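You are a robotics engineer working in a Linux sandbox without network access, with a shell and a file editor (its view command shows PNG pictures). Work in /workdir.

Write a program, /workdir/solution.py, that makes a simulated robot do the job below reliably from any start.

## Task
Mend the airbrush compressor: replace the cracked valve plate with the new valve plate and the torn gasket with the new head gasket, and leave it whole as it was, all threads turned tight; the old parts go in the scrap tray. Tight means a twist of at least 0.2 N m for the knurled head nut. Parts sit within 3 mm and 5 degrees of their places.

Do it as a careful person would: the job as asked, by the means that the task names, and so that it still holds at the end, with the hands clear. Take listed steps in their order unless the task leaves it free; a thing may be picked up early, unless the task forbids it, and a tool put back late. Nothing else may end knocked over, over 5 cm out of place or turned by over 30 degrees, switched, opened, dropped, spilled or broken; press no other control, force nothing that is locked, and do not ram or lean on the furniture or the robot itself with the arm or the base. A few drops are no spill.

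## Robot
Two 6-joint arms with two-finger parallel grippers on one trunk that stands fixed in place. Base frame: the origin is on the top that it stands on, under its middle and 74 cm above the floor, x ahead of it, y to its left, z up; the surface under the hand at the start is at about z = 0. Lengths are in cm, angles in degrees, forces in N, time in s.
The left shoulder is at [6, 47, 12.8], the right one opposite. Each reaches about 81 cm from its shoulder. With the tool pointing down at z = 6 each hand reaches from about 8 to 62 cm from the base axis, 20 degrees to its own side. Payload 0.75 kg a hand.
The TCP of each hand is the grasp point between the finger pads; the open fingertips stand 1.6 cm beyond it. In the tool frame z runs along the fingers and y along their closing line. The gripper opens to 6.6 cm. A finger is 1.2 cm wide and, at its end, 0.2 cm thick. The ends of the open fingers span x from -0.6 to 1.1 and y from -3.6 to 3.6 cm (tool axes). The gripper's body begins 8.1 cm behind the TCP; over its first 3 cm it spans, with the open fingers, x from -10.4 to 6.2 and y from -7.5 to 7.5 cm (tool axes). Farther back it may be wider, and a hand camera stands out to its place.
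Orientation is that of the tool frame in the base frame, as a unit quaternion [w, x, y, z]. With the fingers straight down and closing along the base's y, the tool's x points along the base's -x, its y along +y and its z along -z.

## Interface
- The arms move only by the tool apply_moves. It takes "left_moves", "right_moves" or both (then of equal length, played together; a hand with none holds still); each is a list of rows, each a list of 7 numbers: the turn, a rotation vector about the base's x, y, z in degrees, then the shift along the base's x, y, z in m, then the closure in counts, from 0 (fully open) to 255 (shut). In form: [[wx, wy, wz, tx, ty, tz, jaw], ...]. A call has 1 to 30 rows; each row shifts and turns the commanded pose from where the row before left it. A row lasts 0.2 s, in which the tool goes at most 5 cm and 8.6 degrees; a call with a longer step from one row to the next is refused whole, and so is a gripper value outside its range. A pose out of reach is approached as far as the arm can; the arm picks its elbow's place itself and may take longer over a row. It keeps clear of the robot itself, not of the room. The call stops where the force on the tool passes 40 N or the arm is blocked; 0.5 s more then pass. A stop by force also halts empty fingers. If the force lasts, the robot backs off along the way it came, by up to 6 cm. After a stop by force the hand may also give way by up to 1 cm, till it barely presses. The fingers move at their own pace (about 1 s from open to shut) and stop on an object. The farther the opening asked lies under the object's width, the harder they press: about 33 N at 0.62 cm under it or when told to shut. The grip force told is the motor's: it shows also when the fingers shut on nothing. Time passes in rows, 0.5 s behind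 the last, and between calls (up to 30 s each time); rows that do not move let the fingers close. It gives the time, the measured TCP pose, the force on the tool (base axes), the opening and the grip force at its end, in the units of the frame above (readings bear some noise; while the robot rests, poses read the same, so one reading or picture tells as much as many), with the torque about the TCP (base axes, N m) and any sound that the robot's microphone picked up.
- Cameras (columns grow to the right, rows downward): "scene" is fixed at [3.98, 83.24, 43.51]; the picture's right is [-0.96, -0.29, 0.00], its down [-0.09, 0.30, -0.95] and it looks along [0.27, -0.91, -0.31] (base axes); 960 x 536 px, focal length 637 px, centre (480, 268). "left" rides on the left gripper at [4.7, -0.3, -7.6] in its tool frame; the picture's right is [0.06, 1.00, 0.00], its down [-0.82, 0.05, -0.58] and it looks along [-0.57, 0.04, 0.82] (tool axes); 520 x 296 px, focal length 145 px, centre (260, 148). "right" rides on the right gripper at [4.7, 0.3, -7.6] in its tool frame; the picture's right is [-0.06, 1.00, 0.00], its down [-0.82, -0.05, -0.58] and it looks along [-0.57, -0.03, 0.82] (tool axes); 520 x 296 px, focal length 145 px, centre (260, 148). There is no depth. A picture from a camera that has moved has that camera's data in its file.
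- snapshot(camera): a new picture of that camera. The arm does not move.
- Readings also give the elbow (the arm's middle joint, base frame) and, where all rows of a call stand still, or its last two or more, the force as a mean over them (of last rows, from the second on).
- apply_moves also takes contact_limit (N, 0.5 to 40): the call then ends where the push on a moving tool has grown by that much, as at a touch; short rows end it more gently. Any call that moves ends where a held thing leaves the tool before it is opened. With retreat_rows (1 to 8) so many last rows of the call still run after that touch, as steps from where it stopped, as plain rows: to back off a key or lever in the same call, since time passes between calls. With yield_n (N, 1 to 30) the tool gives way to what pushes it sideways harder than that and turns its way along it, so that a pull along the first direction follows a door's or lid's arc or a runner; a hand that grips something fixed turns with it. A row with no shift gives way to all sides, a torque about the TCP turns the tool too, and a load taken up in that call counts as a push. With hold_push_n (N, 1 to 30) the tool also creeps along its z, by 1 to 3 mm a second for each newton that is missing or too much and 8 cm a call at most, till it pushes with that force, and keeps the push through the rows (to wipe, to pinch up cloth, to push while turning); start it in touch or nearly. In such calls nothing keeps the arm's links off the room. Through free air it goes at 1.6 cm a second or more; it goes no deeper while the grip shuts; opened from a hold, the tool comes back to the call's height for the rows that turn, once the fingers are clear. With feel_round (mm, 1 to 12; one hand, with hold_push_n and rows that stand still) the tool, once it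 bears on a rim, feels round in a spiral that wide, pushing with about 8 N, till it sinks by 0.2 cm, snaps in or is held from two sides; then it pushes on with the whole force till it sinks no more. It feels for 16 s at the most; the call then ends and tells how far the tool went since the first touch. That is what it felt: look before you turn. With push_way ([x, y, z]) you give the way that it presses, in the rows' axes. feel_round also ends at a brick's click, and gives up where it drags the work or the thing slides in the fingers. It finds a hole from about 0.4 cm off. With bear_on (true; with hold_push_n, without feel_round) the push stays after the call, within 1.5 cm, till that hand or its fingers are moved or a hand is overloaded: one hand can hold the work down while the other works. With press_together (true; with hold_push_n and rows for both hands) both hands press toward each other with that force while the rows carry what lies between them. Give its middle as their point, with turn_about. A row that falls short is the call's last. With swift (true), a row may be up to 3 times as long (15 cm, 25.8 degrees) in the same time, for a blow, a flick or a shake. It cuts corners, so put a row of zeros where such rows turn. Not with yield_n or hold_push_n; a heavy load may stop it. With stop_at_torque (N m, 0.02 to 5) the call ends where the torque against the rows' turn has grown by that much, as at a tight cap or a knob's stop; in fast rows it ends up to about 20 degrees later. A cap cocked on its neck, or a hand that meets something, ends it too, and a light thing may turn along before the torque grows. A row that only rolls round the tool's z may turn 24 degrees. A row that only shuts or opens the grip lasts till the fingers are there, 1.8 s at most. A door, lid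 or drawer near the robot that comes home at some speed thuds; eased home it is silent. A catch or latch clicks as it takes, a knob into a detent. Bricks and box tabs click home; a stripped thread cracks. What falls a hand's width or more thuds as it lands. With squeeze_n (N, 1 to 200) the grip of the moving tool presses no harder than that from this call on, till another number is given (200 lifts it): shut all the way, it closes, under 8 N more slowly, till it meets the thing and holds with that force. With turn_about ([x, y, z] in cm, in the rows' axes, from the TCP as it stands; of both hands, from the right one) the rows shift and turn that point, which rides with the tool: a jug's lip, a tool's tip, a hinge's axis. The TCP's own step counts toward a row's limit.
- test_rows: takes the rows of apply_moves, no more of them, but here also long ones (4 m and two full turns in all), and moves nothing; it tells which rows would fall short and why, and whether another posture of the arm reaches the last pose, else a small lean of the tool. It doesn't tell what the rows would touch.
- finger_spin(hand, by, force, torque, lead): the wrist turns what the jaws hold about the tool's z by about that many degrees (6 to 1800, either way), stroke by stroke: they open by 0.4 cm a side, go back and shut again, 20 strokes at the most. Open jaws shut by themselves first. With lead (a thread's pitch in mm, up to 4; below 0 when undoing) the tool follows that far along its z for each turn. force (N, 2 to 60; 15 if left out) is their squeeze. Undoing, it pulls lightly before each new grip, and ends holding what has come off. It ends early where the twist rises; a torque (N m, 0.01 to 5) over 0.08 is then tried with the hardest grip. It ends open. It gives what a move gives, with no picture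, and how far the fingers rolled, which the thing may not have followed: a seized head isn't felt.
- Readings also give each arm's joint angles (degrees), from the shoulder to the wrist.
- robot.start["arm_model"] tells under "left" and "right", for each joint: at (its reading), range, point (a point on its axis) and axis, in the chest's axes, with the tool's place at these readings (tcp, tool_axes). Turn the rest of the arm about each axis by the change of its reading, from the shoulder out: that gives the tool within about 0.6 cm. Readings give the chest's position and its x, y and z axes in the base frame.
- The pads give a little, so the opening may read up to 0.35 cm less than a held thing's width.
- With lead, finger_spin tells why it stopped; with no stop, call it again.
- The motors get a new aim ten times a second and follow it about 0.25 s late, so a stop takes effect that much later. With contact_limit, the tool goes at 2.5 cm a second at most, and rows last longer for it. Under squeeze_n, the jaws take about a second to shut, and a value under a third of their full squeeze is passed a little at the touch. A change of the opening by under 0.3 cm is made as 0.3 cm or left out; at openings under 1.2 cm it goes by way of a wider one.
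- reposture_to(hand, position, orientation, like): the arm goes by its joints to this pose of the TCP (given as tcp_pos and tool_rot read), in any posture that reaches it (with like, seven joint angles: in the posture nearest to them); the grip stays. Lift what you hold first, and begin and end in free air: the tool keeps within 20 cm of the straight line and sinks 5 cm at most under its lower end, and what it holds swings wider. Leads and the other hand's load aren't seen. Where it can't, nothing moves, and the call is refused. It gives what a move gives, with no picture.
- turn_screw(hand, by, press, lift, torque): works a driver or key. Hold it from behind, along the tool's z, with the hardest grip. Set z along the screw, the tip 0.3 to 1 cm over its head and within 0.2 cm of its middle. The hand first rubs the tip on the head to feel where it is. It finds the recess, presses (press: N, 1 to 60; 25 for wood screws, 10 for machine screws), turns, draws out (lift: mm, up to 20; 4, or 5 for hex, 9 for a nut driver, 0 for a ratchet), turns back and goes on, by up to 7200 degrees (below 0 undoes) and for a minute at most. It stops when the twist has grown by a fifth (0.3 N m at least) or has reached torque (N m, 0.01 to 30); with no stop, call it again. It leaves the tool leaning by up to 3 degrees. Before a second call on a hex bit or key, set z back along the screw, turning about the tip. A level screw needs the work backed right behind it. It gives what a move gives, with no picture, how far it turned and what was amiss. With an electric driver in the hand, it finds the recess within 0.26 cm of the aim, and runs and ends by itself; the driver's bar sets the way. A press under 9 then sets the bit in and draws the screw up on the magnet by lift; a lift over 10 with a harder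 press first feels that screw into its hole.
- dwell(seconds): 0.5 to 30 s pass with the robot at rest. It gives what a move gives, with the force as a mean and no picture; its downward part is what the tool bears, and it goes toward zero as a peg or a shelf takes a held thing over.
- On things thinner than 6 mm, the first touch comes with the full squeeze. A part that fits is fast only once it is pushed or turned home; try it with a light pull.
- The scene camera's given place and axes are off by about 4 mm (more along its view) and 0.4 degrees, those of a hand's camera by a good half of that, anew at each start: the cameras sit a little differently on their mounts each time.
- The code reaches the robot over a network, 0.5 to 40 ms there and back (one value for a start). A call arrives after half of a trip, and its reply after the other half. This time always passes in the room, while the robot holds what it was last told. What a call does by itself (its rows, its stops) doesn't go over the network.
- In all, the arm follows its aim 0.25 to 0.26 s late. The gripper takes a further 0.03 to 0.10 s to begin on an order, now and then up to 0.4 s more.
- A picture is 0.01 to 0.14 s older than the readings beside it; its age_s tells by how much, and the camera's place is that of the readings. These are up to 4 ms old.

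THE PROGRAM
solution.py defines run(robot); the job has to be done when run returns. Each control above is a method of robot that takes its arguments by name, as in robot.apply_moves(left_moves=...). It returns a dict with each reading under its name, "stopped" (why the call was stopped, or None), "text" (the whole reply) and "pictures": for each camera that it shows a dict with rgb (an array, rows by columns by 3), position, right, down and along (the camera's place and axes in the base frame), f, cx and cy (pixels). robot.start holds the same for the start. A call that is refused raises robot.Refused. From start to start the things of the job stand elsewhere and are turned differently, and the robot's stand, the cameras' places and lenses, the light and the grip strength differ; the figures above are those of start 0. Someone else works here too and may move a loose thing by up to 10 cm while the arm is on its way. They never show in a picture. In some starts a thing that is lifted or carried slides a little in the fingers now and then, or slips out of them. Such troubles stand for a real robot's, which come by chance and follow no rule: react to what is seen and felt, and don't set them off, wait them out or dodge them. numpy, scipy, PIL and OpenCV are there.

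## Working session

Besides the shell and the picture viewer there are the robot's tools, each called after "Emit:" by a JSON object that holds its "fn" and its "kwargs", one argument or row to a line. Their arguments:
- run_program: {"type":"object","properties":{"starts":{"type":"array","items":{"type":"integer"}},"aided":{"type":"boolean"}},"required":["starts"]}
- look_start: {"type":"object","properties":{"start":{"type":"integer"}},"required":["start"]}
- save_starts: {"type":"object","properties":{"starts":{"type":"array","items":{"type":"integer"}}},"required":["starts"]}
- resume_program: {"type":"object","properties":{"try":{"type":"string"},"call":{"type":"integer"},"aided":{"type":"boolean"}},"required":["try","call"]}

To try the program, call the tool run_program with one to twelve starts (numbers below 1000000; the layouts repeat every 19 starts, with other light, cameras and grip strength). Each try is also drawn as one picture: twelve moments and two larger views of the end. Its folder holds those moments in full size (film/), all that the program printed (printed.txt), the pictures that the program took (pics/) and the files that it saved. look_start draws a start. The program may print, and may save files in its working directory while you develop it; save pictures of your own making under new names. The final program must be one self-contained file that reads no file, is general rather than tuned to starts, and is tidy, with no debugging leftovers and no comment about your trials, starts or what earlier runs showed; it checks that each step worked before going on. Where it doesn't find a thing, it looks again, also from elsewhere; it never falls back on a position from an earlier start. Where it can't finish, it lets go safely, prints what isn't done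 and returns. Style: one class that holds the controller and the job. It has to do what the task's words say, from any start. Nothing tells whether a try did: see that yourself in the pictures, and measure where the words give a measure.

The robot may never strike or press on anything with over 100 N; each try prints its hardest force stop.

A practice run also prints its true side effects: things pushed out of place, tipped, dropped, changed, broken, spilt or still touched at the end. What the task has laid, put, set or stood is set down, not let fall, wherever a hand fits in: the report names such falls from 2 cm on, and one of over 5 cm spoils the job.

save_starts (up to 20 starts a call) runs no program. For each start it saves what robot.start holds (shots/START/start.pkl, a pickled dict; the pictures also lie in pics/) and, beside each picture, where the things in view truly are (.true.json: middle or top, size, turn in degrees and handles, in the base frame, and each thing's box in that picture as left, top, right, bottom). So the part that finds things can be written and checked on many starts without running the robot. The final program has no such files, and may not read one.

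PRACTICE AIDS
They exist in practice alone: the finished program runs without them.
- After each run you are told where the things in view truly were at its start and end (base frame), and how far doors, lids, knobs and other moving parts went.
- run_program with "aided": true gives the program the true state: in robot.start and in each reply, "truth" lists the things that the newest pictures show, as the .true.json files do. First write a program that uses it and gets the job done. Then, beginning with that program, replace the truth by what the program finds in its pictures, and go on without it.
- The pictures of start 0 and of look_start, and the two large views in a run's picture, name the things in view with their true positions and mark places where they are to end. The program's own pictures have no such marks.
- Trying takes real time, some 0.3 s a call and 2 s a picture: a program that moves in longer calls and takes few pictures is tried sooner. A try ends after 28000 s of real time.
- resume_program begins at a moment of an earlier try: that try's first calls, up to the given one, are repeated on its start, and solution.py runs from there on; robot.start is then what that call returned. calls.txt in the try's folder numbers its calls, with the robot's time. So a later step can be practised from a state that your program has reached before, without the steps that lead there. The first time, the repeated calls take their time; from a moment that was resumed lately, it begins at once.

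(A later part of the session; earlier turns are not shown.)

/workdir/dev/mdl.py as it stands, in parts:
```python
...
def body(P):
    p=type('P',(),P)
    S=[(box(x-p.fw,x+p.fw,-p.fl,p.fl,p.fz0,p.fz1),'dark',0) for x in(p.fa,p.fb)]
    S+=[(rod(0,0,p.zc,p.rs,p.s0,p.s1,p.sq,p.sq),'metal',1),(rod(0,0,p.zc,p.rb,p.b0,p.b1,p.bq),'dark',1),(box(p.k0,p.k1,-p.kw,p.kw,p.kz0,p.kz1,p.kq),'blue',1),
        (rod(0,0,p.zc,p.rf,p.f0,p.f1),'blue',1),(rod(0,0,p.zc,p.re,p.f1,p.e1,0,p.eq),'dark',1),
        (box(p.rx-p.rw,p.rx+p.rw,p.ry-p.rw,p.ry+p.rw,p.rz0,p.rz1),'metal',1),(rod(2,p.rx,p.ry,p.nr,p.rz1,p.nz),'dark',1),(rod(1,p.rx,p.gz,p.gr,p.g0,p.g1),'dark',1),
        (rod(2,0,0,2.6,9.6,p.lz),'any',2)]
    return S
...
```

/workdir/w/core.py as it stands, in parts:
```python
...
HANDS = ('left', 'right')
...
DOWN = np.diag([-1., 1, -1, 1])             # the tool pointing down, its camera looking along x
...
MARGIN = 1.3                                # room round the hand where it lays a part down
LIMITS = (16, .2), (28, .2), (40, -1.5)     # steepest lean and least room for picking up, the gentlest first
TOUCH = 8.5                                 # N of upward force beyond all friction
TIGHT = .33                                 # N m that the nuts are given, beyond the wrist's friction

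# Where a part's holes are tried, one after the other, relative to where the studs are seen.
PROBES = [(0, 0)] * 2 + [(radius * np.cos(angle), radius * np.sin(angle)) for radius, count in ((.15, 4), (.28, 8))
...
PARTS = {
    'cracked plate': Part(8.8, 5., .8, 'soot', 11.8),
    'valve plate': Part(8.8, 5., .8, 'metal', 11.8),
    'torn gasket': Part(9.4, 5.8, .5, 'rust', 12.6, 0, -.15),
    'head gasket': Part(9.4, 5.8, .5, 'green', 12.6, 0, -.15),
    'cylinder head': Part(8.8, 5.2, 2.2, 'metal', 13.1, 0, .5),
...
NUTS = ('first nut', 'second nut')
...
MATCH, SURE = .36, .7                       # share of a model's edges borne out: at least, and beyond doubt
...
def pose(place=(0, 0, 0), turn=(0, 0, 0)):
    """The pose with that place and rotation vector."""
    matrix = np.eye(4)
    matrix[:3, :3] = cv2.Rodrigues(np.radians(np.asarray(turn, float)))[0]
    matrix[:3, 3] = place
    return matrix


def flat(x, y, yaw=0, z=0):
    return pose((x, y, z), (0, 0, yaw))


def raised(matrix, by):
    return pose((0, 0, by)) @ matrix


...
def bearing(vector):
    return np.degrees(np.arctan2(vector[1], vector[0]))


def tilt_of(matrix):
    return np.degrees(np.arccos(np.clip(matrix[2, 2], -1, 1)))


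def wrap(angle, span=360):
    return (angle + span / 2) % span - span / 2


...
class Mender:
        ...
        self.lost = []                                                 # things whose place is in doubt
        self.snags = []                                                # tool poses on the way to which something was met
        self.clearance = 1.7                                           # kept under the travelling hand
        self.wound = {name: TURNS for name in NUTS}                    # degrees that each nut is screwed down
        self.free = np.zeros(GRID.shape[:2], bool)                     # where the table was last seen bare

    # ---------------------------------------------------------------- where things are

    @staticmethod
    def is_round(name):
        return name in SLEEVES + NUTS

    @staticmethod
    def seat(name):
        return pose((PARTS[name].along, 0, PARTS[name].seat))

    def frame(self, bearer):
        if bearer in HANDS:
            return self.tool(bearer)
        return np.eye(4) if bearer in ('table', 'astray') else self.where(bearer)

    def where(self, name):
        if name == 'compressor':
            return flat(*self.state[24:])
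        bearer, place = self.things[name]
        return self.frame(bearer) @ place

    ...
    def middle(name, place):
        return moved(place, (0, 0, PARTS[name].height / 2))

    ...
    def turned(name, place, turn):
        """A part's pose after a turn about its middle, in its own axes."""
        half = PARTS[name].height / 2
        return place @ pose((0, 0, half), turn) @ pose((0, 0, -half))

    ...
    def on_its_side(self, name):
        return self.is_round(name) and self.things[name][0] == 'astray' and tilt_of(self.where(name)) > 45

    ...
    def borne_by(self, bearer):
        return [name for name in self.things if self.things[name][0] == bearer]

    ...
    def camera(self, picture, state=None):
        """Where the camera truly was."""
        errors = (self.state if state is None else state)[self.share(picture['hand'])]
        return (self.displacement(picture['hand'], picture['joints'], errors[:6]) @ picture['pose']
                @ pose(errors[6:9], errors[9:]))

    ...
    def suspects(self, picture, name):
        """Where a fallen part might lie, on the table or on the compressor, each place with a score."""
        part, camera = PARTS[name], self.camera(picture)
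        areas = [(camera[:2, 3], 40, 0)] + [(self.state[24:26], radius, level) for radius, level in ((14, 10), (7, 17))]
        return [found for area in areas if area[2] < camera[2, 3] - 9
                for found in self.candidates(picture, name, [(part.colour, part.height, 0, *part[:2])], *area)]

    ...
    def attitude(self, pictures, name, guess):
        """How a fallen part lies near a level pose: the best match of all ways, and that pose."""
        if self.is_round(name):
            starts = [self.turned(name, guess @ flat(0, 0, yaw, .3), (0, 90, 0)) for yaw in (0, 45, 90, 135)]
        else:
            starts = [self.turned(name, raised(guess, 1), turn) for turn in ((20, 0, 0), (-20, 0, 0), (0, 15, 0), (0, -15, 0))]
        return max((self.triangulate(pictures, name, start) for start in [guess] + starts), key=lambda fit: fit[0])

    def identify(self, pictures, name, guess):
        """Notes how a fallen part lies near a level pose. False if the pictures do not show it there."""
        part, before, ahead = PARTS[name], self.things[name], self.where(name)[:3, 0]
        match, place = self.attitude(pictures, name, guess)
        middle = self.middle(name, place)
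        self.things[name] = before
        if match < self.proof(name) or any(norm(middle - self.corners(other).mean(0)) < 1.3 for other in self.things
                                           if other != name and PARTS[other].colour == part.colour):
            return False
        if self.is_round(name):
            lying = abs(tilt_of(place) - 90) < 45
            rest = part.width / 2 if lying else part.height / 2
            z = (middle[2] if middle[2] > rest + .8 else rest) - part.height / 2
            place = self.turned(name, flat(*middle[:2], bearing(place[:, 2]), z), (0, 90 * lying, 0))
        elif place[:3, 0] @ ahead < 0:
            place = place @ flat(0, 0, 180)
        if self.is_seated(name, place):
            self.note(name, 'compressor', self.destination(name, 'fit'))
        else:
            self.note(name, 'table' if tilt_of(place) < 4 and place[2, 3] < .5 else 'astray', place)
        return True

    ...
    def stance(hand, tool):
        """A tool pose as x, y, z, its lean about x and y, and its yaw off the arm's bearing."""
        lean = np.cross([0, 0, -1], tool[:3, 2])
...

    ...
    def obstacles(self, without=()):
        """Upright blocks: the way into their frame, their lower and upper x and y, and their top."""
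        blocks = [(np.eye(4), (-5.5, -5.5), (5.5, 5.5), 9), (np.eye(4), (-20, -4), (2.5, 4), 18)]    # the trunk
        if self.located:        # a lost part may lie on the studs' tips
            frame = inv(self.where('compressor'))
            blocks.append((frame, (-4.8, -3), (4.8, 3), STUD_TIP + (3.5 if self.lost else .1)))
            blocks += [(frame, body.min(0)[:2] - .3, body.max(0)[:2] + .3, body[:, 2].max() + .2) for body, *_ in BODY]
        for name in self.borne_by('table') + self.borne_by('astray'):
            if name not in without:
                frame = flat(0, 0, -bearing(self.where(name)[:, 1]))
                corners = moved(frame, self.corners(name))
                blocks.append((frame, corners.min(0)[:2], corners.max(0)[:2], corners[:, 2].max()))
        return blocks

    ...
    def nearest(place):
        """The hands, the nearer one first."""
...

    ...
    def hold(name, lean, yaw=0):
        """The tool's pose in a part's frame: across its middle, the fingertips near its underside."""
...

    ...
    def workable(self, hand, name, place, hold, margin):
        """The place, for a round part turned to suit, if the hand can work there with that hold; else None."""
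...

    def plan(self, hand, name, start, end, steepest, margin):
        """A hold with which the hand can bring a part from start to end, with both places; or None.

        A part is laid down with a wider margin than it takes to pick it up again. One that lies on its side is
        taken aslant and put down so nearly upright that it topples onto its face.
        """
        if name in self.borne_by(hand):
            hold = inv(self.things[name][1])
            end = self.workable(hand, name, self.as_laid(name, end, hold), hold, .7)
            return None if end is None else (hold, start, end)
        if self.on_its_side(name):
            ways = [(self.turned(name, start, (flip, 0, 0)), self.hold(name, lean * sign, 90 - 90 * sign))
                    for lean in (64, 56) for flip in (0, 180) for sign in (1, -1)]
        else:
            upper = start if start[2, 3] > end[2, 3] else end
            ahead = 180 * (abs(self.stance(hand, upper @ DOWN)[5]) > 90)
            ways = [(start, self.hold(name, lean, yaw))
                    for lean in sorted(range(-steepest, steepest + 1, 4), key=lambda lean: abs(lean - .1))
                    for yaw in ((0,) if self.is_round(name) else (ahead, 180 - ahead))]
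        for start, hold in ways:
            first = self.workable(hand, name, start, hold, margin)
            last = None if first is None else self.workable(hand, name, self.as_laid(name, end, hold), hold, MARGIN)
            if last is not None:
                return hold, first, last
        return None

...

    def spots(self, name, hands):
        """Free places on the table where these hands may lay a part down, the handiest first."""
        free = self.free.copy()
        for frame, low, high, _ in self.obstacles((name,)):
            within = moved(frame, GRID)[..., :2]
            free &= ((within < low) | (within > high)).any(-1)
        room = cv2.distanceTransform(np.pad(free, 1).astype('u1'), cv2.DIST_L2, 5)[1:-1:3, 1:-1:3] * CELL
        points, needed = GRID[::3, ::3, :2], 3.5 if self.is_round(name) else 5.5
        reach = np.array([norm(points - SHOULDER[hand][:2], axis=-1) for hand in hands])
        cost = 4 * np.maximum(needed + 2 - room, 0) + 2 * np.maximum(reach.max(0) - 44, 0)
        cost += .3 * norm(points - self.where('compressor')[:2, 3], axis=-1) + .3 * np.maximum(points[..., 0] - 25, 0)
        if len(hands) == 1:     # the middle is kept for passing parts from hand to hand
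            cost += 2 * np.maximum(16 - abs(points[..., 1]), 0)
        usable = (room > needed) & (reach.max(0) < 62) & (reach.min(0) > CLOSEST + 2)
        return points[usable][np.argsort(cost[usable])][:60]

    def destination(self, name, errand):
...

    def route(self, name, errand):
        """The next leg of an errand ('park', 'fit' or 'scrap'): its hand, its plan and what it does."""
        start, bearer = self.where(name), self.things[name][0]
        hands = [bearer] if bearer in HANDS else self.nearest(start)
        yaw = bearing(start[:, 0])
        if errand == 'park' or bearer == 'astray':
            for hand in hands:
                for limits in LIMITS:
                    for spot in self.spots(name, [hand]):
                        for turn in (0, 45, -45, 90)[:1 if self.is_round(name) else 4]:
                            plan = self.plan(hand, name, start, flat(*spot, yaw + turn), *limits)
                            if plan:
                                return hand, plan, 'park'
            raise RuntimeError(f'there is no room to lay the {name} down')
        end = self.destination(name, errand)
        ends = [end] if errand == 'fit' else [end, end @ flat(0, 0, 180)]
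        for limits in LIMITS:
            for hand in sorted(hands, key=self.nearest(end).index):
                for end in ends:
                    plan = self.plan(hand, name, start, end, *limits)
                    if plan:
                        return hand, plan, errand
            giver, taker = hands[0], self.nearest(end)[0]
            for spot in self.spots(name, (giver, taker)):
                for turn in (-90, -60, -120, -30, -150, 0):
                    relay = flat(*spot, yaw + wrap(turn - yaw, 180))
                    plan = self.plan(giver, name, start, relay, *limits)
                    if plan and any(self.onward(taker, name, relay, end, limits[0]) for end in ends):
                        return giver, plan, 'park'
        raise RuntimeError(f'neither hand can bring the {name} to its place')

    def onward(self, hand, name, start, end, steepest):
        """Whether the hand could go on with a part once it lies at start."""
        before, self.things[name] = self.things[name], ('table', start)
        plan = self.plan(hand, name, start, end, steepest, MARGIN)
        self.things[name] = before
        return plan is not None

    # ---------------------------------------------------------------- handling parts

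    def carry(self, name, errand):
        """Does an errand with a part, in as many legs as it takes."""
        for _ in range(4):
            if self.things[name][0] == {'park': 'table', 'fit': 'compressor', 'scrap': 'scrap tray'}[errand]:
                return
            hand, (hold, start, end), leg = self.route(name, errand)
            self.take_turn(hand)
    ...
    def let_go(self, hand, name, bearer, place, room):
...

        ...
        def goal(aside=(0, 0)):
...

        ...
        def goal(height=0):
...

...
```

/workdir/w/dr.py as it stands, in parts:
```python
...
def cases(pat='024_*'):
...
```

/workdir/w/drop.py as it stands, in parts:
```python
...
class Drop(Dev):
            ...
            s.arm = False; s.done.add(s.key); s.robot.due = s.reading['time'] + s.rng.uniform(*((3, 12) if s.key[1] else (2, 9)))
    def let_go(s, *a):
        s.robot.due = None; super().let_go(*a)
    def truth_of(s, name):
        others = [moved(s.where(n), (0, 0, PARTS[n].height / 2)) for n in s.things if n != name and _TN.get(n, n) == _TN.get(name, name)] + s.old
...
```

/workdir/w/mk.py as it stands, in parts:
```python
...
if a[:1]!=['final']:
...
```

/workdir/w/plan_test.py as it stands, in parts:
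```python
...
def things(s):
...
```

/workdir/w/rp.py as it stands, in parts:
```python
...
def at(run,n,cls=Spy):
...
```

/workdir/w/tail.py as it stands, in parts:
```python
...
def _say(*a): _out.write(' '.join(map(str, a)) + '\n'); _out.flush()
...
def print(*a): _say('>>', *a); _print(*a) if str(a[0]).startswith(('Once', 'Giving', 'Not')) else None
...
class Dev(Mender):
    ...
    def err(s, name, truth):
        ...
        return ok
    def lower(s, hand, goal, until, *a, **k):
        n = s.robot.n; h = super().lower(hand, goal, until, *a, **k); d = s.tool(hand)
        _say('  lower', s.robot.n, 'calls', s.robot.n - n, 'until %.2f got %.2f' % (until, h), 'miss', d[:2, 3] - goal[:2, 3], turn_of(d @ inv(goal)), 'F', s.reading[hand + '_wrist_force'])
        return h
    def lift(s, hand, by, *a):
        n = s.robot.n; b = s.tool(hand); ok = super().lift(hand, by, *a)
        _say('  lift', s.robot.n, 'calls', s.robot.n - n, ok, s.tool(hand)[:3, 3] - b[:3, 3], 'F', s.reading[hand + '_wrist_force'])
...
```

```bash
cd /workdir/w; cat > dp.py <<'E'
"""planning on identified drop cases"""
from dr import *
from multiprocessing import Pool
def one(c):
    t=time.time(); mp=[at(c['run'],n) for n in c['ns']]; m=mp[-1][0]; P=[p for _,p in mp]; name=c['name']; m.snags=[]; m.clearance=1.7
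    S=sorted([s for p in P[:1] for s in m.suspects(p,name)],key=lambda s:-s[0])
    cam=m.camera(P[0])[:3,3]
    def off(g):
        a=m.middle(name,g)-cam; b=c['c']-cam; return norm(np.cross(a/norm(a),b))
    rank=[k for k,s in enumerate(S) if off(s[1])<2.5 and abs(s[1][2,3]-c['c'][2])<6]
    line='%s %d %s tilt %d at %s rank %s'%(c['run'][4:],c['ns'][0],name,c['tilt'],c['c'],rank[:1])
    if not rank: return line+' NOT SUSPECTED'
    ok=m.identify(P,name,S[rank[0]][1]); line+=' %.2f'%S[rank[0]][0]
    if not ok: return line+' NOT IDENTIFIED %.2f'%m.attitude(P,name,S[rank[0]][1])[0]
    m.lost=[]; line+=' %s tilt %.0f err %s'%(m.things[name][0],tilt_of(m.where(name)),(m.middle(name,m.where(name))-c['c']).round(1))
    if m.things[name][0]=='compressor': return line
    t=time.time(); full=core.LIMITS
    for k in range(len(full)):
        core.LIMITS=full[k:k+1]
        try:
            h,(hold,a,b),leg=m.route(name,'park'); line+=' | tier %d %s lean %.0f tool %.0f yaw %.0f'%(k,h,tilt_of(hold@DOWN),tilt_of(a@hold@DOWN),m.stance(h,a@hold)[5]); break
        except RuntimeError: pass
    else: line+=' | NO PLAN'
    core.LIMITS=full
    return line+' %.0fs'%(time.time()-t)
if __name__=='__main__':
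    C=cases(); C.sort(key=lambda c:c['name'].split()[1])
    for l in Pool(2).imap(one,C): print(l)
E
python3 dp.py
```

```text
start20 902 head cover tilt 29 at [23.2 -3.1 19.1] rank [] NOT SUSPECTED
start21 405 head cover tilt 0 at [  7.2 -23.3   0.6] rank [0] 0.74 table tilt 0 err [-0.1  0.2 -0.1] | tier 0 right lean 0 tool 0 yaw -32 0s
start21 846 head cover tilt 0 at [  7.2 -23.7   0.6] rank [0] 0.82 table tilt 1 err [-0.2 -0.1 -0.2] | tier 0 right lean 0 tool 1 yaw -32 0s
start27 363 head cover tilt 0 at [15.4 16.   0.6] rank [0] 0.69 table tilt 1 err [-0.2 -0.2  0.1] | tier 0 left lean 4 tool 4 yaw 21 0s
start27 849 head cover tilt 0 at [12.8 12.1  0.6] rank [0] 0.82 table tilt 1 err [-0.1 -0.2 -0. ] | tier 0 left lean 4 tool 3 yaw 30 0s
start28 371 head cover tilt 167 at [15.9 20.8  1. ] rank [0] 0.74 astray tilt 14 err [0.3 0.  0.2] | tier 2 left lean 0 tool 14 yaw -61 13s
start30 337 head cover tilt 0 at [11.9 18.3  0.6] rank [0] 0.76 table tilt 1 err [ 0.2  0.  -0.1] | tier 0 left lean 4 tool 4 yaw 27 0s
start30 748 head cover tilt 0 at [11.7 18.4  0.6] rank [0] 0.82 table tilt 1 err [ 0.4  0.1 -0.2] | tier 0 left lean 4 tool 4 yaw 29 0s
start34 324 head cover tilt 0 at [39.  19.6  0.6] rank [0] 0.71 table tilt 1 err [ 0.3 -0.3  0. ] | tier 0 left lean 0 tool 1 yaw 52 0s
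start20 765 head gasket tilt 176 at [35.4 16.3  0.7] rank [0] 0.55 astray tilt 6 err [ 0.5 -0.9 -0.1] | tier 0 left lean 0 tool 6 yaw -81 0s
start21 753 head gasket tilt 180 at [ 33.7 -14.4   2.5] rank [0] 0.52 astray tilt 1 err [-0.2 -0.1 -0.1] | tier 2 right lean 24 tool 24 yaw -53 11s
start23 866 head gasket tilt 5 at [26.4  9.7  0.7] rank [0] 0.54 table tilt 4 err [-0.5  0.6 -0.1] | tier 0 left lean 4 tool 3 yaw -6 0s
start24 676 head gasket tilt 4 at [36.1 16.5  0.7] rank [0] 0.64 astray tilt 6 err [-0.2 -0.2 -0.1] | tier 2 left lean 4 tool 5 yaw -69 11s
start27 719 head gasket tilt 0 at [37.1 26.7  1.9] rank [0] 0.55 astray tilt 1 err [-0.1 -0.1 -0.1] | tier 0 left lean 0 tool 1 yaw -68 0s
start28 810 head gasket tilt 0 at [38.7 29.9  1.9] rank [0] 0.51 astray tilt 2 err [0.4 0.3 0.1] | tier 0 left lean 12 tool 12 yaw 117 0s
start30 684 head gasket tilt 0 at [38.4 26.3  1.9] rank [0] 0.55 astray tilt 1 err [ 0.3  0.3 -0.1] | tier 0 left lean 12 tool 12 yaw 105 0s
start32 729 head gasket tilt 0 at [37.3 19.2  1.9] rank [0] 0.56 astray tilt 1 err [-0.2  0.2  0.2] | tier 0 left lean 0 tool 1 yaw -55 0s
start34 780 head gasket tilt 0 at [31.2  7.4 13.4] rank [1] 0.23 astray tilt 14 err [ 0.4 -0.   1.1] | tier 0 left lean 0 tool 14 yaw 25 0s
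start37 492 torn gasket tilt 11 at [28.4  7.3 18.2] rank [3] 0.13 astray tilt 10 err [ 0.   0.3 -0. ] | tier 0 left lean 12 tool 3 yaw -37 0s
start20 799 cylinder head tilt 0 at [  7.7 -21.6   1.1] rank [0] 0.91 table tilt 1 err [-0.5 -0.4  0. ] | tier 0 right lean 8 tool 9 yaw 148 0s
start23 542 cylinder head tilt 90 at [8.5 3.3 2.6] rank [] NOT SUSPECTED
start27 750 cylinder head tilt 0 at [17.4 20.   1.1] rank [1] 0.70 table tilt 2 err [-0.1 -0.2 -0. ] | tier 2 left lean 0 tool 2 yaw -16 11s
start28 840 cylinder head tilt 31 at [ 7.  15.   2.3] rank [1] 0.68 astray tilt 32 err [ 0.4 -0.2 -0. ] | tier 2 left lean 4 tool 32 yaw 48 13s
start30 716 cylinder head tilt 10 at [21.3 22.9  1.5] rank [0] 0.92 astray tilt 13 err [0.4 0.2 0. ] | tier 0 left lean 12 tool 18 yaw -24 0s
start34 811 cylinder head tilt 0 at [14.2 25.7  1.1] rank [0] 0.87 astray tilt 7 err [ 0.3 -0.3 -0.2] | tier 0 left lean 0 tool 7 yaw 38 0s
start37 688 cylinder head tilt 0 at [41.5 19.7  1.1] rank [0] 0.86 astray tilt 4 err [ 0.   0.4 -0. ] | tier 0 left lean 4 tool 5 yaw -101 0s
start21 113 first nut tilt 0 at [20.7 17.5  0.7] rank [0] 0.70 table tilt 0 err [-0.  -0.3 -0. ] | tier 0 left lean 0 tool 0 yaw -60 0s
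start21 196 second nut tilt 0 at [ 15.5 -18.3   0.7] rank [0] 0.74 table tilt 0 err [-0.3 -0.2 -0.1] | tier 0 right lean 12 tool 12 yaw 0 0s
start21 981 first nut tilt 0 at [21.  17.7  0.7] rank [0] 0.74 table tilt 0 err [ 0.1 -0.1 -0. ] | tier 0 left lean 0 tool 0 yaw -60 0s
start21 1071 second nut tilt 0 at [ 28.7 -31.3   1.6] rank [0] 0.46 table tilt 0 err [-0.3 -0.2 -1. ] | tier 0 right lean 16 tool 16 yaw 0 0s
start23 242 second nut tilt 0 at [ 33.1 -43.9   0.7] rank [0] 0.80 table tilt 0 err [ 0.2  0.3 -0. ] | tier 0 right lean 4 tool 4 yaw 0 0s
start24 107 first nut tilt 0 at [14.7  8.4  0.7] rank [0] 0.77 table tilt 0 err [-0.4 -0.1 -0. ] | tier 0 left lean 0 tool 0 yaw 30 0s
start24 787 first nut tilt 0 at [17.7  2.6  1.5] rank [0] 0.75 table tilt 0 err [-0.4 -0.3 -0.8] | tier 0 left lean 8 tool 8 yaw 60 0s
start24 820 second nut tilt 90 at [ 19.3 -19.    1.2] rank [0] 0.41 astray tilt 90 err [-0.5 -0.   0.1] | tier 0 right lean 64 tool 26 yaw 109 0s
start28 234 second nut tilt 90 at [10.2 16.7  1.2] rank [0] 0.53 astray tilt 90 err [ 0.3 -0.1  0.1] | tier 0 left lean 64 tool 26 yaw 146 0s
start32 394 second nut tilt 0 at [ 20.8 -23.6   0.7] rank [0] 0.76 table tilt 0 err [ 0.2  0.1 -0. ] | tier 0 right lean 0 tool 0 yaw 0 0s
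start34 116 first nut tilt 169 at [27.8  6.5 17. ] rank [2] 0.54 astray tilt 0 err [ 0.2 -0.1  0.1] | tier 0 left lean 8 tool 8 yaw 0 0s
start34 193 second nut tilt 86 at [12.8 17.9  1.3] rank [0] 0.50 astray tilt 90 err [-0.1  0.  -0. ] | tier 0 left lean 64 tool 26 yaw -16 0s
start37 113 first nut tilt 90 at [15.5 17.6  1.2] rank [0] 0.31 astray tilt 90 err [-0.5  0.4  0.1] | tier 0 left lean 64 tool 26 yaw 7 0s
start37 194 second nut tilt 0 at [20.2 21.7  0.7] rank [0] 0.77 table tilt 0 err [ 0.   0.1 -0. ] | tier 0 left lean 4 tool 4 yaw 0 0s
start20 734 valve plate tilt 12 at [27.1 21.4  1.5] rank [0] 0.71 astray tilt 15 err [ 0.6 -0.9  0.4] | tier 0 left lean 8 tool 7 yaw -30 0s
start21 718 valve plate tilt 5 at [27.9 14.5  0.8] rank [0] 0.82 astray tilt 4 err [-0.1 -0.1  0. ] | tier 2 left lean 8 tool 4 yaw 102 12s
start23 754 valve plate tilt 0 at [20.1 10.2  0.4] rank [0] 0.79 table tilt 1 err [-0.4  0.6 -0.1] | tier 0 left lean 0 tool 1 yaw -10 0s
start24 645 valve plate tilt 161 at [14.5  5.6  1.2] rank [0] 0.78 astray tilt 26 err [-0.4 -0.5 -0. ] | tier 2 left lean 0 tool 26 yaw 56 13s
start27 692 valve plate tilt 0 at [27.7 28.4  2. ] rank [0] 0.74 astray tilt 1 err [-0.1 -0.1 -0. ] | tier 0 left lean 0 tool 1 yaw -60 0s
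start28 779 valve plate tilt 0 at [27.8  5.5 19.4] rank [5] 0.13 NOT IDENTIFIED 0.25
start30 656 valve plate tilt 0 at [29.5 28.8  2. ] rank [0] 0.71 astray tilt 3 err [ 0.3  0.2 -0.1] | tier 0 left lean 8 tool 9 yaw 110 0s
start32 699 valve plate tilt 0 at [28.1 20.6  2. ] rank [1] 0.66 astray tilt 1 err [-0.1  0.1  0.1] | tier 0 left lean 0 tool 1 yaw -46 0s
start34 746 valve plate tilt 15 at [35.7 16.3  1.7] rank [0] 0.54 astray tilt 17 err [ 0.4 -0.3  0.1] | NO PLAN 18s
start37 622 valve plate tilt 0 at [28.4  7.5 19.4] rank [6] 0.21 astray tilt 34 err [0.3 0.4 1.1] | tier 0 left lean 16 tool 38 yaw -33 0s
start21 951 first sleeve tilt 90 at [21.7  4.3  0.7] rank [0] 0.72 astray tilt 90 err [-0.2  0.   0.1] | NO PLAN 1s
start23 291 first sleeve tilt 90 at [ 23.2 -14.6   0.7] rank [1] 0.68 astray tilt 90 err [-0.3  0.4  0.1] | tier 0 right lean 64 tool 26 yaw -10 0s
start24 248 second sleeve tilt 90 at [ 16.2 -22.7   0.7] rank [0] 0.76 astray tilt 90 err [-0.3  0.1  0.1] | tier 0 right lean 64 tool 26 yaw 76 0s
start27 264 first sleeve tilt 0 at [ 0.9 13.3  0.6] rank [0] 0.87 table tilt 0 err [-0.1 -0.2  0. ] | tier 0 left lean 8 tool 8 yaw 90 0s
start27 327 second sleeve tilt 90 at [ 22.2 -16.8   0.7] rank [0] 0.66 NOT IDENTIFIED 0.39
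start30 265 first sleeve tilt 90 at [5.5 1.3 0.7] rank [5] 0.49 NOT IDENTIFIED 0.45
start30 298 second sleeve tilt 90 at [ 14.4 -12.1   0.7] rank [0] 0.70 astray tilt 90 err [0.1 0.2 0.1] | tier 0 right lean 64 tool 26 yaw 5 0s
start32 423 first sleeve tilt 180 at [23.7 -7.7  0.6] rank [0] 0.87 table tilt 0 err [0.1 0.2 0. ] | tier 0 right lean 12 tool 12 yaw -30 0s
start32 456 second sleeve tilt 0 at [ 25.7 -17.1   0.6] rank [0] 0.88 table tilt 0 err [0.1 0.1 0. ] | tier 0 right lean 12 tool 12 yaw 0 0s
start32 781 second sleeve tilt 0 at [ 25.  -16.9   0.6] rank [0] 0.89 table tilt 0 err [0.2 0.1 0. ] | tier 0 right lean 8 tool 8 yaw 0 0s
start37 233 first sleeve tilt 90 at [11.7 23.6  0.7] rank [0] 0.69 astray tilt 90 err [-0.3  0.1  0.1] | tier 0 left lean 64 tool 26 yaw 127 0s
start37 271 second sleeve tilt 0 at [ 9.  17.   0.6] rank [0] 0.85 table tilt 0 err [-0.2  0.   0. ] | tier 0 left lean 0 tool 0 yaw 0 0s
start37 2257 second sleeve tilt 0 at [ 8.7 17.6  0.6] rank [0] 0.84 table tilt 0 err [-0.1  0.2  0. ] | tier 0 left lean 0 tool 0 yaw 0 0s
```

```bash
cd /workdir/w; python3 - <<'E'
s=open('core.py').read()
def rep(a,b,n=1):
    global s
    assert s.count(a)==n,(s.count(a),a); s=s.replace(a,b)
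def between(a,b,new):
    global s
    i=s.index(a); j=s.index(b,i); s=s[:i]+new+s[j:]
rep("LIMITS = (16, .2), (28, .2), (40, -1.5)     # steepest lean and least room for picking up, the gentlest first",
    "# For picking up: the steepest lean, the least room and how far off the middle; the gentlest limits first.\nLIMITS = (16, .2, 0), (28, .2, 0), (40, -.3, 2.5), (40, -1.5, 2.5)")
rep("""TOUCH = 8.5                                 # N of upward force beyond all friction
TIGHT = .33                                 # N m that the nuts are given, beyond the wrist's friction
""","")
rep("# For picking up: the","""TOUCH = 8.5                                 # N of upward force beyond all friction
TIGHT = .33                                 # N m that the nuts are given, beyond the wrist's friction

# For picking up: the""")
rep("body.min(0)[:2] - .3, body.max(0)[:2] + .3, body[:, 2].max() + .2)","body.min(0)[:2] - .6, body.max(0)[:2] + .6, body[:, 2].max() + .5)")
rep("middle[2] > rest + .8","middle[2] > rest + .5")
rep('''    @staticmethod
    def proof(name):
        """The match that tells a part from its look-alikes."""
        return MATCH if name in NUTS else .45
''','''    def proof(self, name):
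        """The match that tells a part from its look-alikes."""
        return MATCH if self.is_round(name) else .45
''')
between("    def plan(self","    def spots(",'''    def holds(self, hand, name, steepest, margin, aside):
        """The ways in which a hand can take a part, the most upright first: its hold and the part's pose to suit."""
        start = self.where(name)
        if name in self.borne_by(hand):
            return [(inv(self.things[name][1]), start)]
        if self.on_its_side(name):
            ways = [(self.hold(name, lean * sign, 90 - 90 * sign), self.turned(name, start, (flip, 0, 0)) @ flat(0, 0, spin))
                    for lean in (64, 56, 76, 90) for spin in (0, 25, -25) for flip in (0, 180) for sign in (1, -1)]
        else:
            leans = sorted(range(-steepest, steepest + 1, 4), key=lambda lean: abs(lean - .1))
            grips = [(0, 0)] if self.is_round(name) else [(x, yaw) for x in sorted({0, aside, -aside}, key=abs) for yaw in (0, 180)]
            ways = [(flat(x, 0) @ self.hold(name, lean, yaw), start) for lean in leans for x, yaw in grips]
        ways = [(hold, self.workable(hand, name, place, hold, margin)) for hold, place in ways]
        return [way for way in ways if way[1] is not None]

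    def plan(self, hand, name, holds, end):
        """The best of these holds with which the hand can bring a part to a place: hold, start and end; or None."""
        def awkwardness(way):
            hold, start = way
            upper = start if start[2, 3] > end[2, 3] else end
            return round(tilt_of(hold @ DOWN)), not self.is_round(name) and abs(self.stance(hand, upper @ hold)[5]) > 90

        for hold, start in sorted(holds, key=awkwardness):
            lean = tilt_of(hold @ DOWN)
            tip = (lean - 32) * (lean > 45)     # a part taken from its side is stood on its edge, to topple onto its face
            tipped = raised(end @ pose(turn=(0, tip, 0)), PARTS[name].width / 2 * np.sin(np.radians(tip)))
            last = self.workable(hand, name, tipped, hold, .7 if name in self.borne_by(hand) else MARGIN)
            if last is not None:
                return hold, start, last
        return None

''')
between("    def route(self","    # ---------------------------------------------------------------- handling parts",'''    def route(self, name, errand):
        """The next leg of an errand ('park', 'fit' or 'scrap'): its hand, its plan and what it does."""
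        start, bearer = self.where(name), self.things[name][0]
        hands = [bearer] if bearer in HANDS else self.nearest(start)
        yaw = bearing(start[:, 0])
        if errand == 'park' or bearer == 'astray':
            for limits in LIMITS:
                for hand in hands:
                    holds = self.holds(hand, name, *limits)
                    for spot in self.spots(name, [hand]):
                        for turn in (0, 45, -45, 90)[:1 if self.is_round(name) else 4]:
                            plan = self.plan(hand, name, holds, flat(*spot, yaw + turn))
                            if plan:
                                return hand, plan, 'park'
            raise RuntimeError(f'neither hand can lay the {name} aside')
        end = self.destination(name, errand)
        ends = [end] if errand == 'fit' else [end, end @ flat(0, 0, 180)]
        for limits in LIMITS:
            holds = {hand: self.holds(hand, name, *limits) for hand in hands}
            for hand in sorted(hands, key=self.nearest(end).index):
                for end in ends:
                    plan = self.plan(hand, name, holds[hand], end)
                    if plan:
                        return hand, plan, errand
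            giver, taker = max(hands, key=lambda hand: bool(holds[hand])), self.nearest(end)[0]
            for spot in self.spots(name, (giver, taker)):
                for turn in (-90, -60, -120, -30, -150, 0):
                    relay = flat(*spot, yaw + wrap(turn - yaw, 180))
                    plan = self.plan(giver, name, holds[giver], relay)
                    if plan and self.onward(taker, name, relay, ends, limits[0]):
                        return giver, plan, 'park'
        raise RuntimeError(f'neither hand can bring the {name} to its place')

    def onward(self, hand, name, start, ends, steepest):
        """Whether the hand could go on with a part once it lies at start."""
        before, self.things[name] = self.things[name], ('table', start)
        holds = self.holds(hand, name, steepest, MARGIN, 0)
        self.things[name] = before
        return any(self.plan(hand, name, holds, end) for end in ends)

''')
open('core.py','w').write(s)
E
python3 -c "import core"; awk 'length>125{print FILENAME": "FNR": "length}' core.py; python3 plan_test.py > /tmp/plan_new.txt; cat /tmp/plan_new.txt; python3 dp.py | grep -v "tier 0"
```

```text
core.py: 672: 127
core.py: 1099: 132
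0 firn:l0(20,17) secn:r16(21,-16) firs:l0(12,17) secs:r4(14,-16) heac:l0(16,26) cylh:l0(6,22) torg:r12 crap:r12 valp:l0 heag:l0 cylh:l0 heac:l0 firs:l0 secs:r4 firn:l0 secn:r12 0s
1 firn:r16(10,-19) secn:r16(18,-23) firs:r0(10,-26) secs:r12(30,-15) heac:r0(18,-31) cylh:r0(38,-13) torg:r0 crap:r0 valp:l8 heag:l8 cylh:r0 heac:r0 firs:r0 secs:r8 firn:r12 secn:r12 0s
2 firn:l0(18,17) secn:r16(12,-16) firs:l0(10,17) secs:r0(14,-24) heac:r0(6,-20) cylh:r16(33,-13) torg:r0 crap:r0 valp:l4 heag:l4 cylh:r12 heac:r0 firs:l0 secs:r0 firn:l0 secn:r12 0s
3 firn:l0(12,17) secn:r4(16,-16) firs:l0(12,24) secs:r0(9,-16) heac:l0(6,22) cylh:l0(26,40) torg:r8 crap:r8 valp:l0 heag:l0 cylh:l0 heac:l0 firs:l0 secs:r0 firn:l0 secn:r0 0s
4 firn:r12(22,-16) secn:r0(15,-16) firs:r12(15,-24) secs:r0(7,-16) heac:r4(8,-26) cylh:r4(22,-7) torg:r4 crap:r4 valp:l8(14,0) valp:r4 heag:l8(14,0) heag:r4 cylh:r4 heac:r4 firs:r12 secs:r0 firn:r12 secn:r0 0s
5 firn:l0(20,17) secn:r16(21,-16) firs:l0(12,17) secs:r4(14,-16) heac:l4(16,26) cylh:l4(6,22) torg:r12 crap:r12 valp:l4 heag:l4 cylh:l4 heac:l4 firs:l0 secs:r4 firn:l0 secn:r12 0s
6 firn:l4(14,17) secn:r4(16,-16) firs:l4(6,17) secs:r16(22,-20) heac:r0(8,-16) cylh:r0(10,-26) torg:r0 crap:r0 valp:l12 heag:l12 cylh:r0 heac:r0 firs:l4 secs:r8 firn:l4 secn:r0 0s
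7 firn:l12(24,17) secn:l0(16,17) firs:l0(27,23) secs:l0(20,23) heac:l0(8,17) cylh:l0(12,28) torg:l0(12,-8) torg:r0 crap:l0(12,-8) crap:r0 valp:l0 heag:l0 cylh:l0 heac:l0 firs:l0 secs:l0 firn:l8 secn:l0 2s
8 firn:l8(21,17) secn:r16(18,-19) firs:l0(14,17) secs:r12(10,-16) heac:l0(15,26) cylh:l0(6,17) torg:r0 crap:r0 valp:l0 heag:l0 cylh:l0 heac:l0 firs:l0 secs:r8 firn:l8 secn:r12 0s
9 firn:l8(14,17) secn:l4(18,24) firs:l0(6,17) secs:l8(36,17) heac:l0(9,24) cylh:l0(9,11) torg:l12(15,-4) torg:r0 crap:l12(15,-4) crap:r0 valp:l0 heag:l0 cylh:l0 heac:l0 firs:l0 secs:l0 firn:l4 secn:l0 1s
10 firn:l8(16,17) secn:l8(20,24) firs:l0(10,20) secs:l0(14,28) heac:l0(6,26) cylh:l12(8,12) torg:l8(15,0) torg:r0 crap:l8(15,0) crap:r0 valp:l0 heag:l0 cylh:l0 heac:l0 firs:l0 secs:l0 firn:l4 secn:l4 1s
11 firn:l4(15,18) secn:r4(20,-16) firs:l12(27,17) secs:r4(12,-16) heac:l0(16,28) cylh:l0(8,23) torg:r8 crap:r8 valp:l0 heag:l0 cylh:l0 heac:l0 firs:l8 secs:r4 firn:l0 secn:r0 0s
12 firn:l0(20,17) secn:r16(17,-19) firs:l0(12,17) secs:r4(9,-16) heac:r0(12,-26) cylh:r12(34,-14) torg:r0 crap:r0 valp:l4 heag:l4 cylh:r8 heac:r0 firs:l0 secs:r0 firn:l0 secn:r12 0s
13 firn:r12(22,-16) secn:r0(15,-16) firs:r12(20,-24) secs:r0(13,-23) heac:r8(8,-19) cylh:r8(18,-31) torg:r8 crap:r8 valp:l0(15,0) valp:r8 heag:l0(15,0) heag:r8 cylh:r8 heac:r8 firs:r12 secs:r0 firn:r12 secn:r0 0s
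14 firn:r8(16,-16) secn:r16(22,-22) firs:r8(9,-16) secs:r0(15,-24) heac:r0(8,-26) cylh:r0(18,-31) torg:r0 crap:r0 valp:l16 heag:l16 cylh:r0 heac:r0 firs:r8 secs:r0 firn:r8 secn:r12 0s
15 firn:l0(16,22) secn:l8(34,20) firs:l0(10,17) secs:l0(16,29) heac:l0(8,26) cylh:l0(6,12) torg:l8(15,0) torg:r8 crap:l8(15,0) crap:r8 valp:l0 heag:l0 cylh:l0 heac:l0 firs:l0 secs:l0 firn:l0 secn:l0 1s
16 firn:l0(18,16) secn:r16(15,-18) firs:l0(10,17) secs:r0(31,-16) heac:l0(10,26) cylh:l0(34,40) torg:r0 crap:r0 valp:l0 heag:l0 cylh:l0 heac:l0 firs:l0 secs:r0 firn:l0 secn:r12 0s
17 firn:l8(24,17) secn:l0(16,17) firs:l0(18,24) secs:l0(9,17) heac:l0(9,26) cylh:l8(12,10) torg:r12 crap:r12 valp:l0 heag:l0 cylh:l0 heac:l0 firs:l0 secs:l0 firn:l4 secn:l0 0s
18 firn:l4(18,18) secn:l0(10,17) firs:l0(20,26) secs:l0(14,24) heac:l0(6,23) cylh:l16(16,10) torg:l8(12,-10) torg:r0 crap:l8(12,-10) crap:r0 valp:l0 heag:l0 cylh:l0 heac:l0 firs:l0 secs:l0 firn:l0 secn:l0 2s
start20 902 head cover tilt 29 at [23.2 -3.1 19.1] rank [] NOT SUSPECTED
start28 371 head cover tilt 167 at [15.9 20.8  1. ] rank [0] 0.74 astray tilt 14 err [0.3 0.  0.2] | tier 2 left lean 28 tool 30 yaw -63 0s
start21 753 head gasket tilt 180 at [ 33.7 -14.4   2.5] rank [0] 0.52 astray tilt 1 err [-0.2 -0.1 -0.1] | tier 2 right lean 0 tool 1 yaw 125 0s
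start24 676 head gasket tilt 4 at [36.1 16.5  0.7] rank [0] 0.64 astray tilt 6 err [-0.2 -0.2 -0.1] | tier 2 left lean 0 tool 6 yaw 107 0s
start23 542 cylinder head tilt 90 at [8.5 3.3 2.6] rank [] NOT SUSPECTED
start27 750 cylinder head tilt 0 at [17.4 20.   1.1] rank [1] 0.70 table tilt 2 err [-0.1 -0.2 -0. ] | tier 2 left lean 4 tool 3 yaw -17 0s
start28 840 cylinder head tilt 31 at [ 7.  15.   2.3] rank [1] 0.68 astray tilt 32 err [ 0.4 -0.2 -0. ] | tier 2 left lean 16 tool 36 yaw -133 0s
start21 718 valve plate tilt 5 at [27.9 14.5  0.8] rank [0] 0.82 astray tilt 4 err [-0.1 -0.1  0. ] | tier 2 left lean 12 tool 8 yaw -81 0s
start24 645 valve plate tilt 161 at [14.5  5.6  1.2] rank [0] 0.78 astray tilt 26 err [-0.4 -0.5 -0. ] | tier 3 left lean 0 tool 26 yaw 56 0s
start28 779 valve plate tilt 0 at [27.8  5.5 19.4] rank [5] 0.13 NOT IDENTIFIED 0.25
start34 746 valve plate tilt 15 at [35.7 16.3  1.7] rank [0] 0.54 astray tilt 17 err [ 0.4 -0.3  0.1] | NO PLAN 0s
start21 951 first sleeve tilt 90 at [21.7  4.3  0.7] rank [0] 0.72 astray tilt 90 err [-0.2  0.   0.1] | tier 2 left lean 64 tool 35 yaw -37 0s
start27 327 second sleeve tilt 90 at [ 22.2 -16.8   0.7] rank [0] 0.66 astray tilt 90 err [-0.3 -0.2  0.1] | tier 2 right lean 64 tool 35 yaw 116 0s
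start30 265 first sleeve tilt 90 at [5.5 1.3 0.7] rank [5] 0.49 astray tilt 90 err [0.2 0.1 0.1] | NO PLAN 0s
```

```bash
cd /workdir/w; python3 - <<'E'
s=open('core.py').read()
def rep(a,b,n=1):
    global s
    assert s.count(a)==n,(s.count(a),a); s=s.replace(a,b)
rep("body[:, 2].max() + .5)","body[:, 2].max() + .1)")
rep("""            grips = [(0, 0)] if self.is_round(name) else [(x, yaw) for x in sorted({0, aside, -aside}, key=abs) for yaw in (0, 180)]
            ways = [(flat(x, 0) @ self.hold(name, lean, yaw), start) for lean in leans for x, yaw in grips]
""","""            shifts, yaws = ((0,), (0,)) if self.is_round(name) else (sorted({0, aside, -aside}, key=abs), (0, 180))
            ways = [(flat(x, 0) @ self.hold(name, lean, yaw), start) for lean in leans for x in shifts for yaw in yaws]
""")
rep("""            starts = [self.turned(name, raised(guess, 1), turn) for turn in ((20, 0, 0), (-20, 0, 0), (0, 15, 0), (0, -15, 0))]
""","""            turns = (20, 0, 0), (-20, 0, 0), (0, 15, 0), (0, -15, 0)
            starts = [self.turned(name, raised(guess, 1), turn) for turn in turns]
""")
open('core.py','w').write(s)
t=open('tail.py').read()
t=t.replace("    def lower(s, hand","""    def attitude(s, pictures, name, guess):
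        r = super().attitude(pictures, name, guess); s.att = r[0]; return r
    def identify(s, pictures, name, guess):
        ok = super().identify(pictures, name, guess)
        _say('  identify', pictures[-1].get('n'), name, ok, '%.2f' % s.att, 'guess', guess[:3, 3], *((s.things[name][0], 'tilt %.0f' % tilt_of(s.where(name)), 'axis %.0f' % bearing(s.where(name)[:, 2]), s.err(name, pictures[-1].get('truth'))) if ok else ()))
        return ok
    def lower(s, hand""")
open('tail.py','w').write(t)
d=open('drop.py').read()
d=d.replace("""    def let_go(s, *a):
        s.robot.due = None; super().let_go(*a)
""","""    def lower(s, hand, goal, until, *a, **k):
        if s.borne_by(hand) and (until < 0 or goal[2, 3] < 10): s.robot.due = None
        return super().lower(hand, goal, until, *a, **k)
    def free_hands(s):
        s.robot.due = None; super().free_hands()
""")
open('drop.py','w').write(d)
E
python3 plan_test.py | cut -c1-250 | head -8; python3 bench.py table 2; python3 mk.py; (cat drop.py; echo "COLLECT,SHARE,SEED=False,.45,2"; echo "print=lambda *a:_say('>>',*a)") >> ../solution.py
```

```text
0 firn:l0(20,17) secn:r12(21,-16) firs:l0(12,17) secs:r4(14,-16) heac:l0(16,26) cylh:l0(6,22) torg:r12 crap:r12 valp:l0 heag:l0 cylh:l0 heac:l0 firs:l0 secs:r4 firn:l0 secn:r8 0s
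1 firn:r12(10,-19) secn:r12(18,-23) firs:r0(10,-26) secs:r12(30,-15) heac:r0(18,-31) cylh:r0(38,-13) torg:r0 crap:r0 valp:l8 heag:l8 cylh:r0 heac:r0 firs:r0 secs:r8 firn:r8 secn:r8 0s
2 firn:l0(18,17) secn:r12(12,-16) firs:l0(10,17) secs:r0(14,-24) heac:r0(6,-20) cylh:r12(33,-13) torg:r0 crap:r0 valp:l4 heag:l4 cylh:r8 heac:r0 firs:l0 secs:r0 firn:l0 secn:r8 0s
3 firn:l0(12,17) secn:r0(16,-16) firs:l0(12,24) secs:r0(9,-16) heac:l0(6,22) cylh:l0(26,40) torg:r8 crap:r8 valp:l0 heag:l0 cylh:l0 heac:l0 firs:l0 secs:r0 firn:l0 secn:r0 0s
4 firn:r12(22,-16) secn:r0(15,-16) firs:r12(15,-24) secs:r0(7,-16) heac:r4(8,-26) cylh:r4(22,-7) torg:r4 crap:r4 valp:l8(14,0) valp:r4 heag:l8(14,0) heag:r4 cylh:r4 heac:r4 firs:r12 secs:r0 firn:r12 secn:r0 1s
5 firn:l0(20,17) secn:r12(21,-16) firs:l0(12,17) secs:r4(14,-16) heac:l4(16,26) cylh:l4(6,22) torg:r12 crap:r12 valp:l4 heag:l4 cylh:l4 heac:l4 firs:l0 secs:r4 firn:l0 secn:r8 0s
6 firn:l4(14,17) secn:r0(16,-16) firs:l4(6,17) secs:r12(22,-20) heac:r0(8,-16) cylh:r0(10,-26) torg:r0 crap:r0 valp:l12 heag:l12 cylh:r0 heac:r0 firs:l4 secs:r4 firn:l4 secn:r0 0s
7 firn:l12(24,17) secn:l0(16,17) firs:l0(27,23) secs:l0(20,23) heac:l0(8,17) cylh:l0(12,28) torg:l0(12,-8) torg:r0 crap:l0(12,-8) crap:r0 valp:l0 heag:l0 cylh:l0 heac:l0 firs:l0 secs:l0 firn:l4 secn:l0 2s
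nut {'good': 16} match pct [0.58 0.64 0.68]
sleeve {'good': 15} match pct [0.7  0.82 0.84]
head cover {'good': 8} match pct [0.78 0.79 0.82]
torn gasket {'good': 8} match pct [0.63 0.67 0.71]
valve plate {'good': 6} match pct [0.59 0.66 0.8 ]
head gasket {'good': 5} match pct [0.69 0.72 0.76]
cylinder head {'good': 8} match pct [0.71 0.72 0.81]
cracked plate {'good': 6} match pct [0.75 0.79 0.84]
72 11.396592617034912
```

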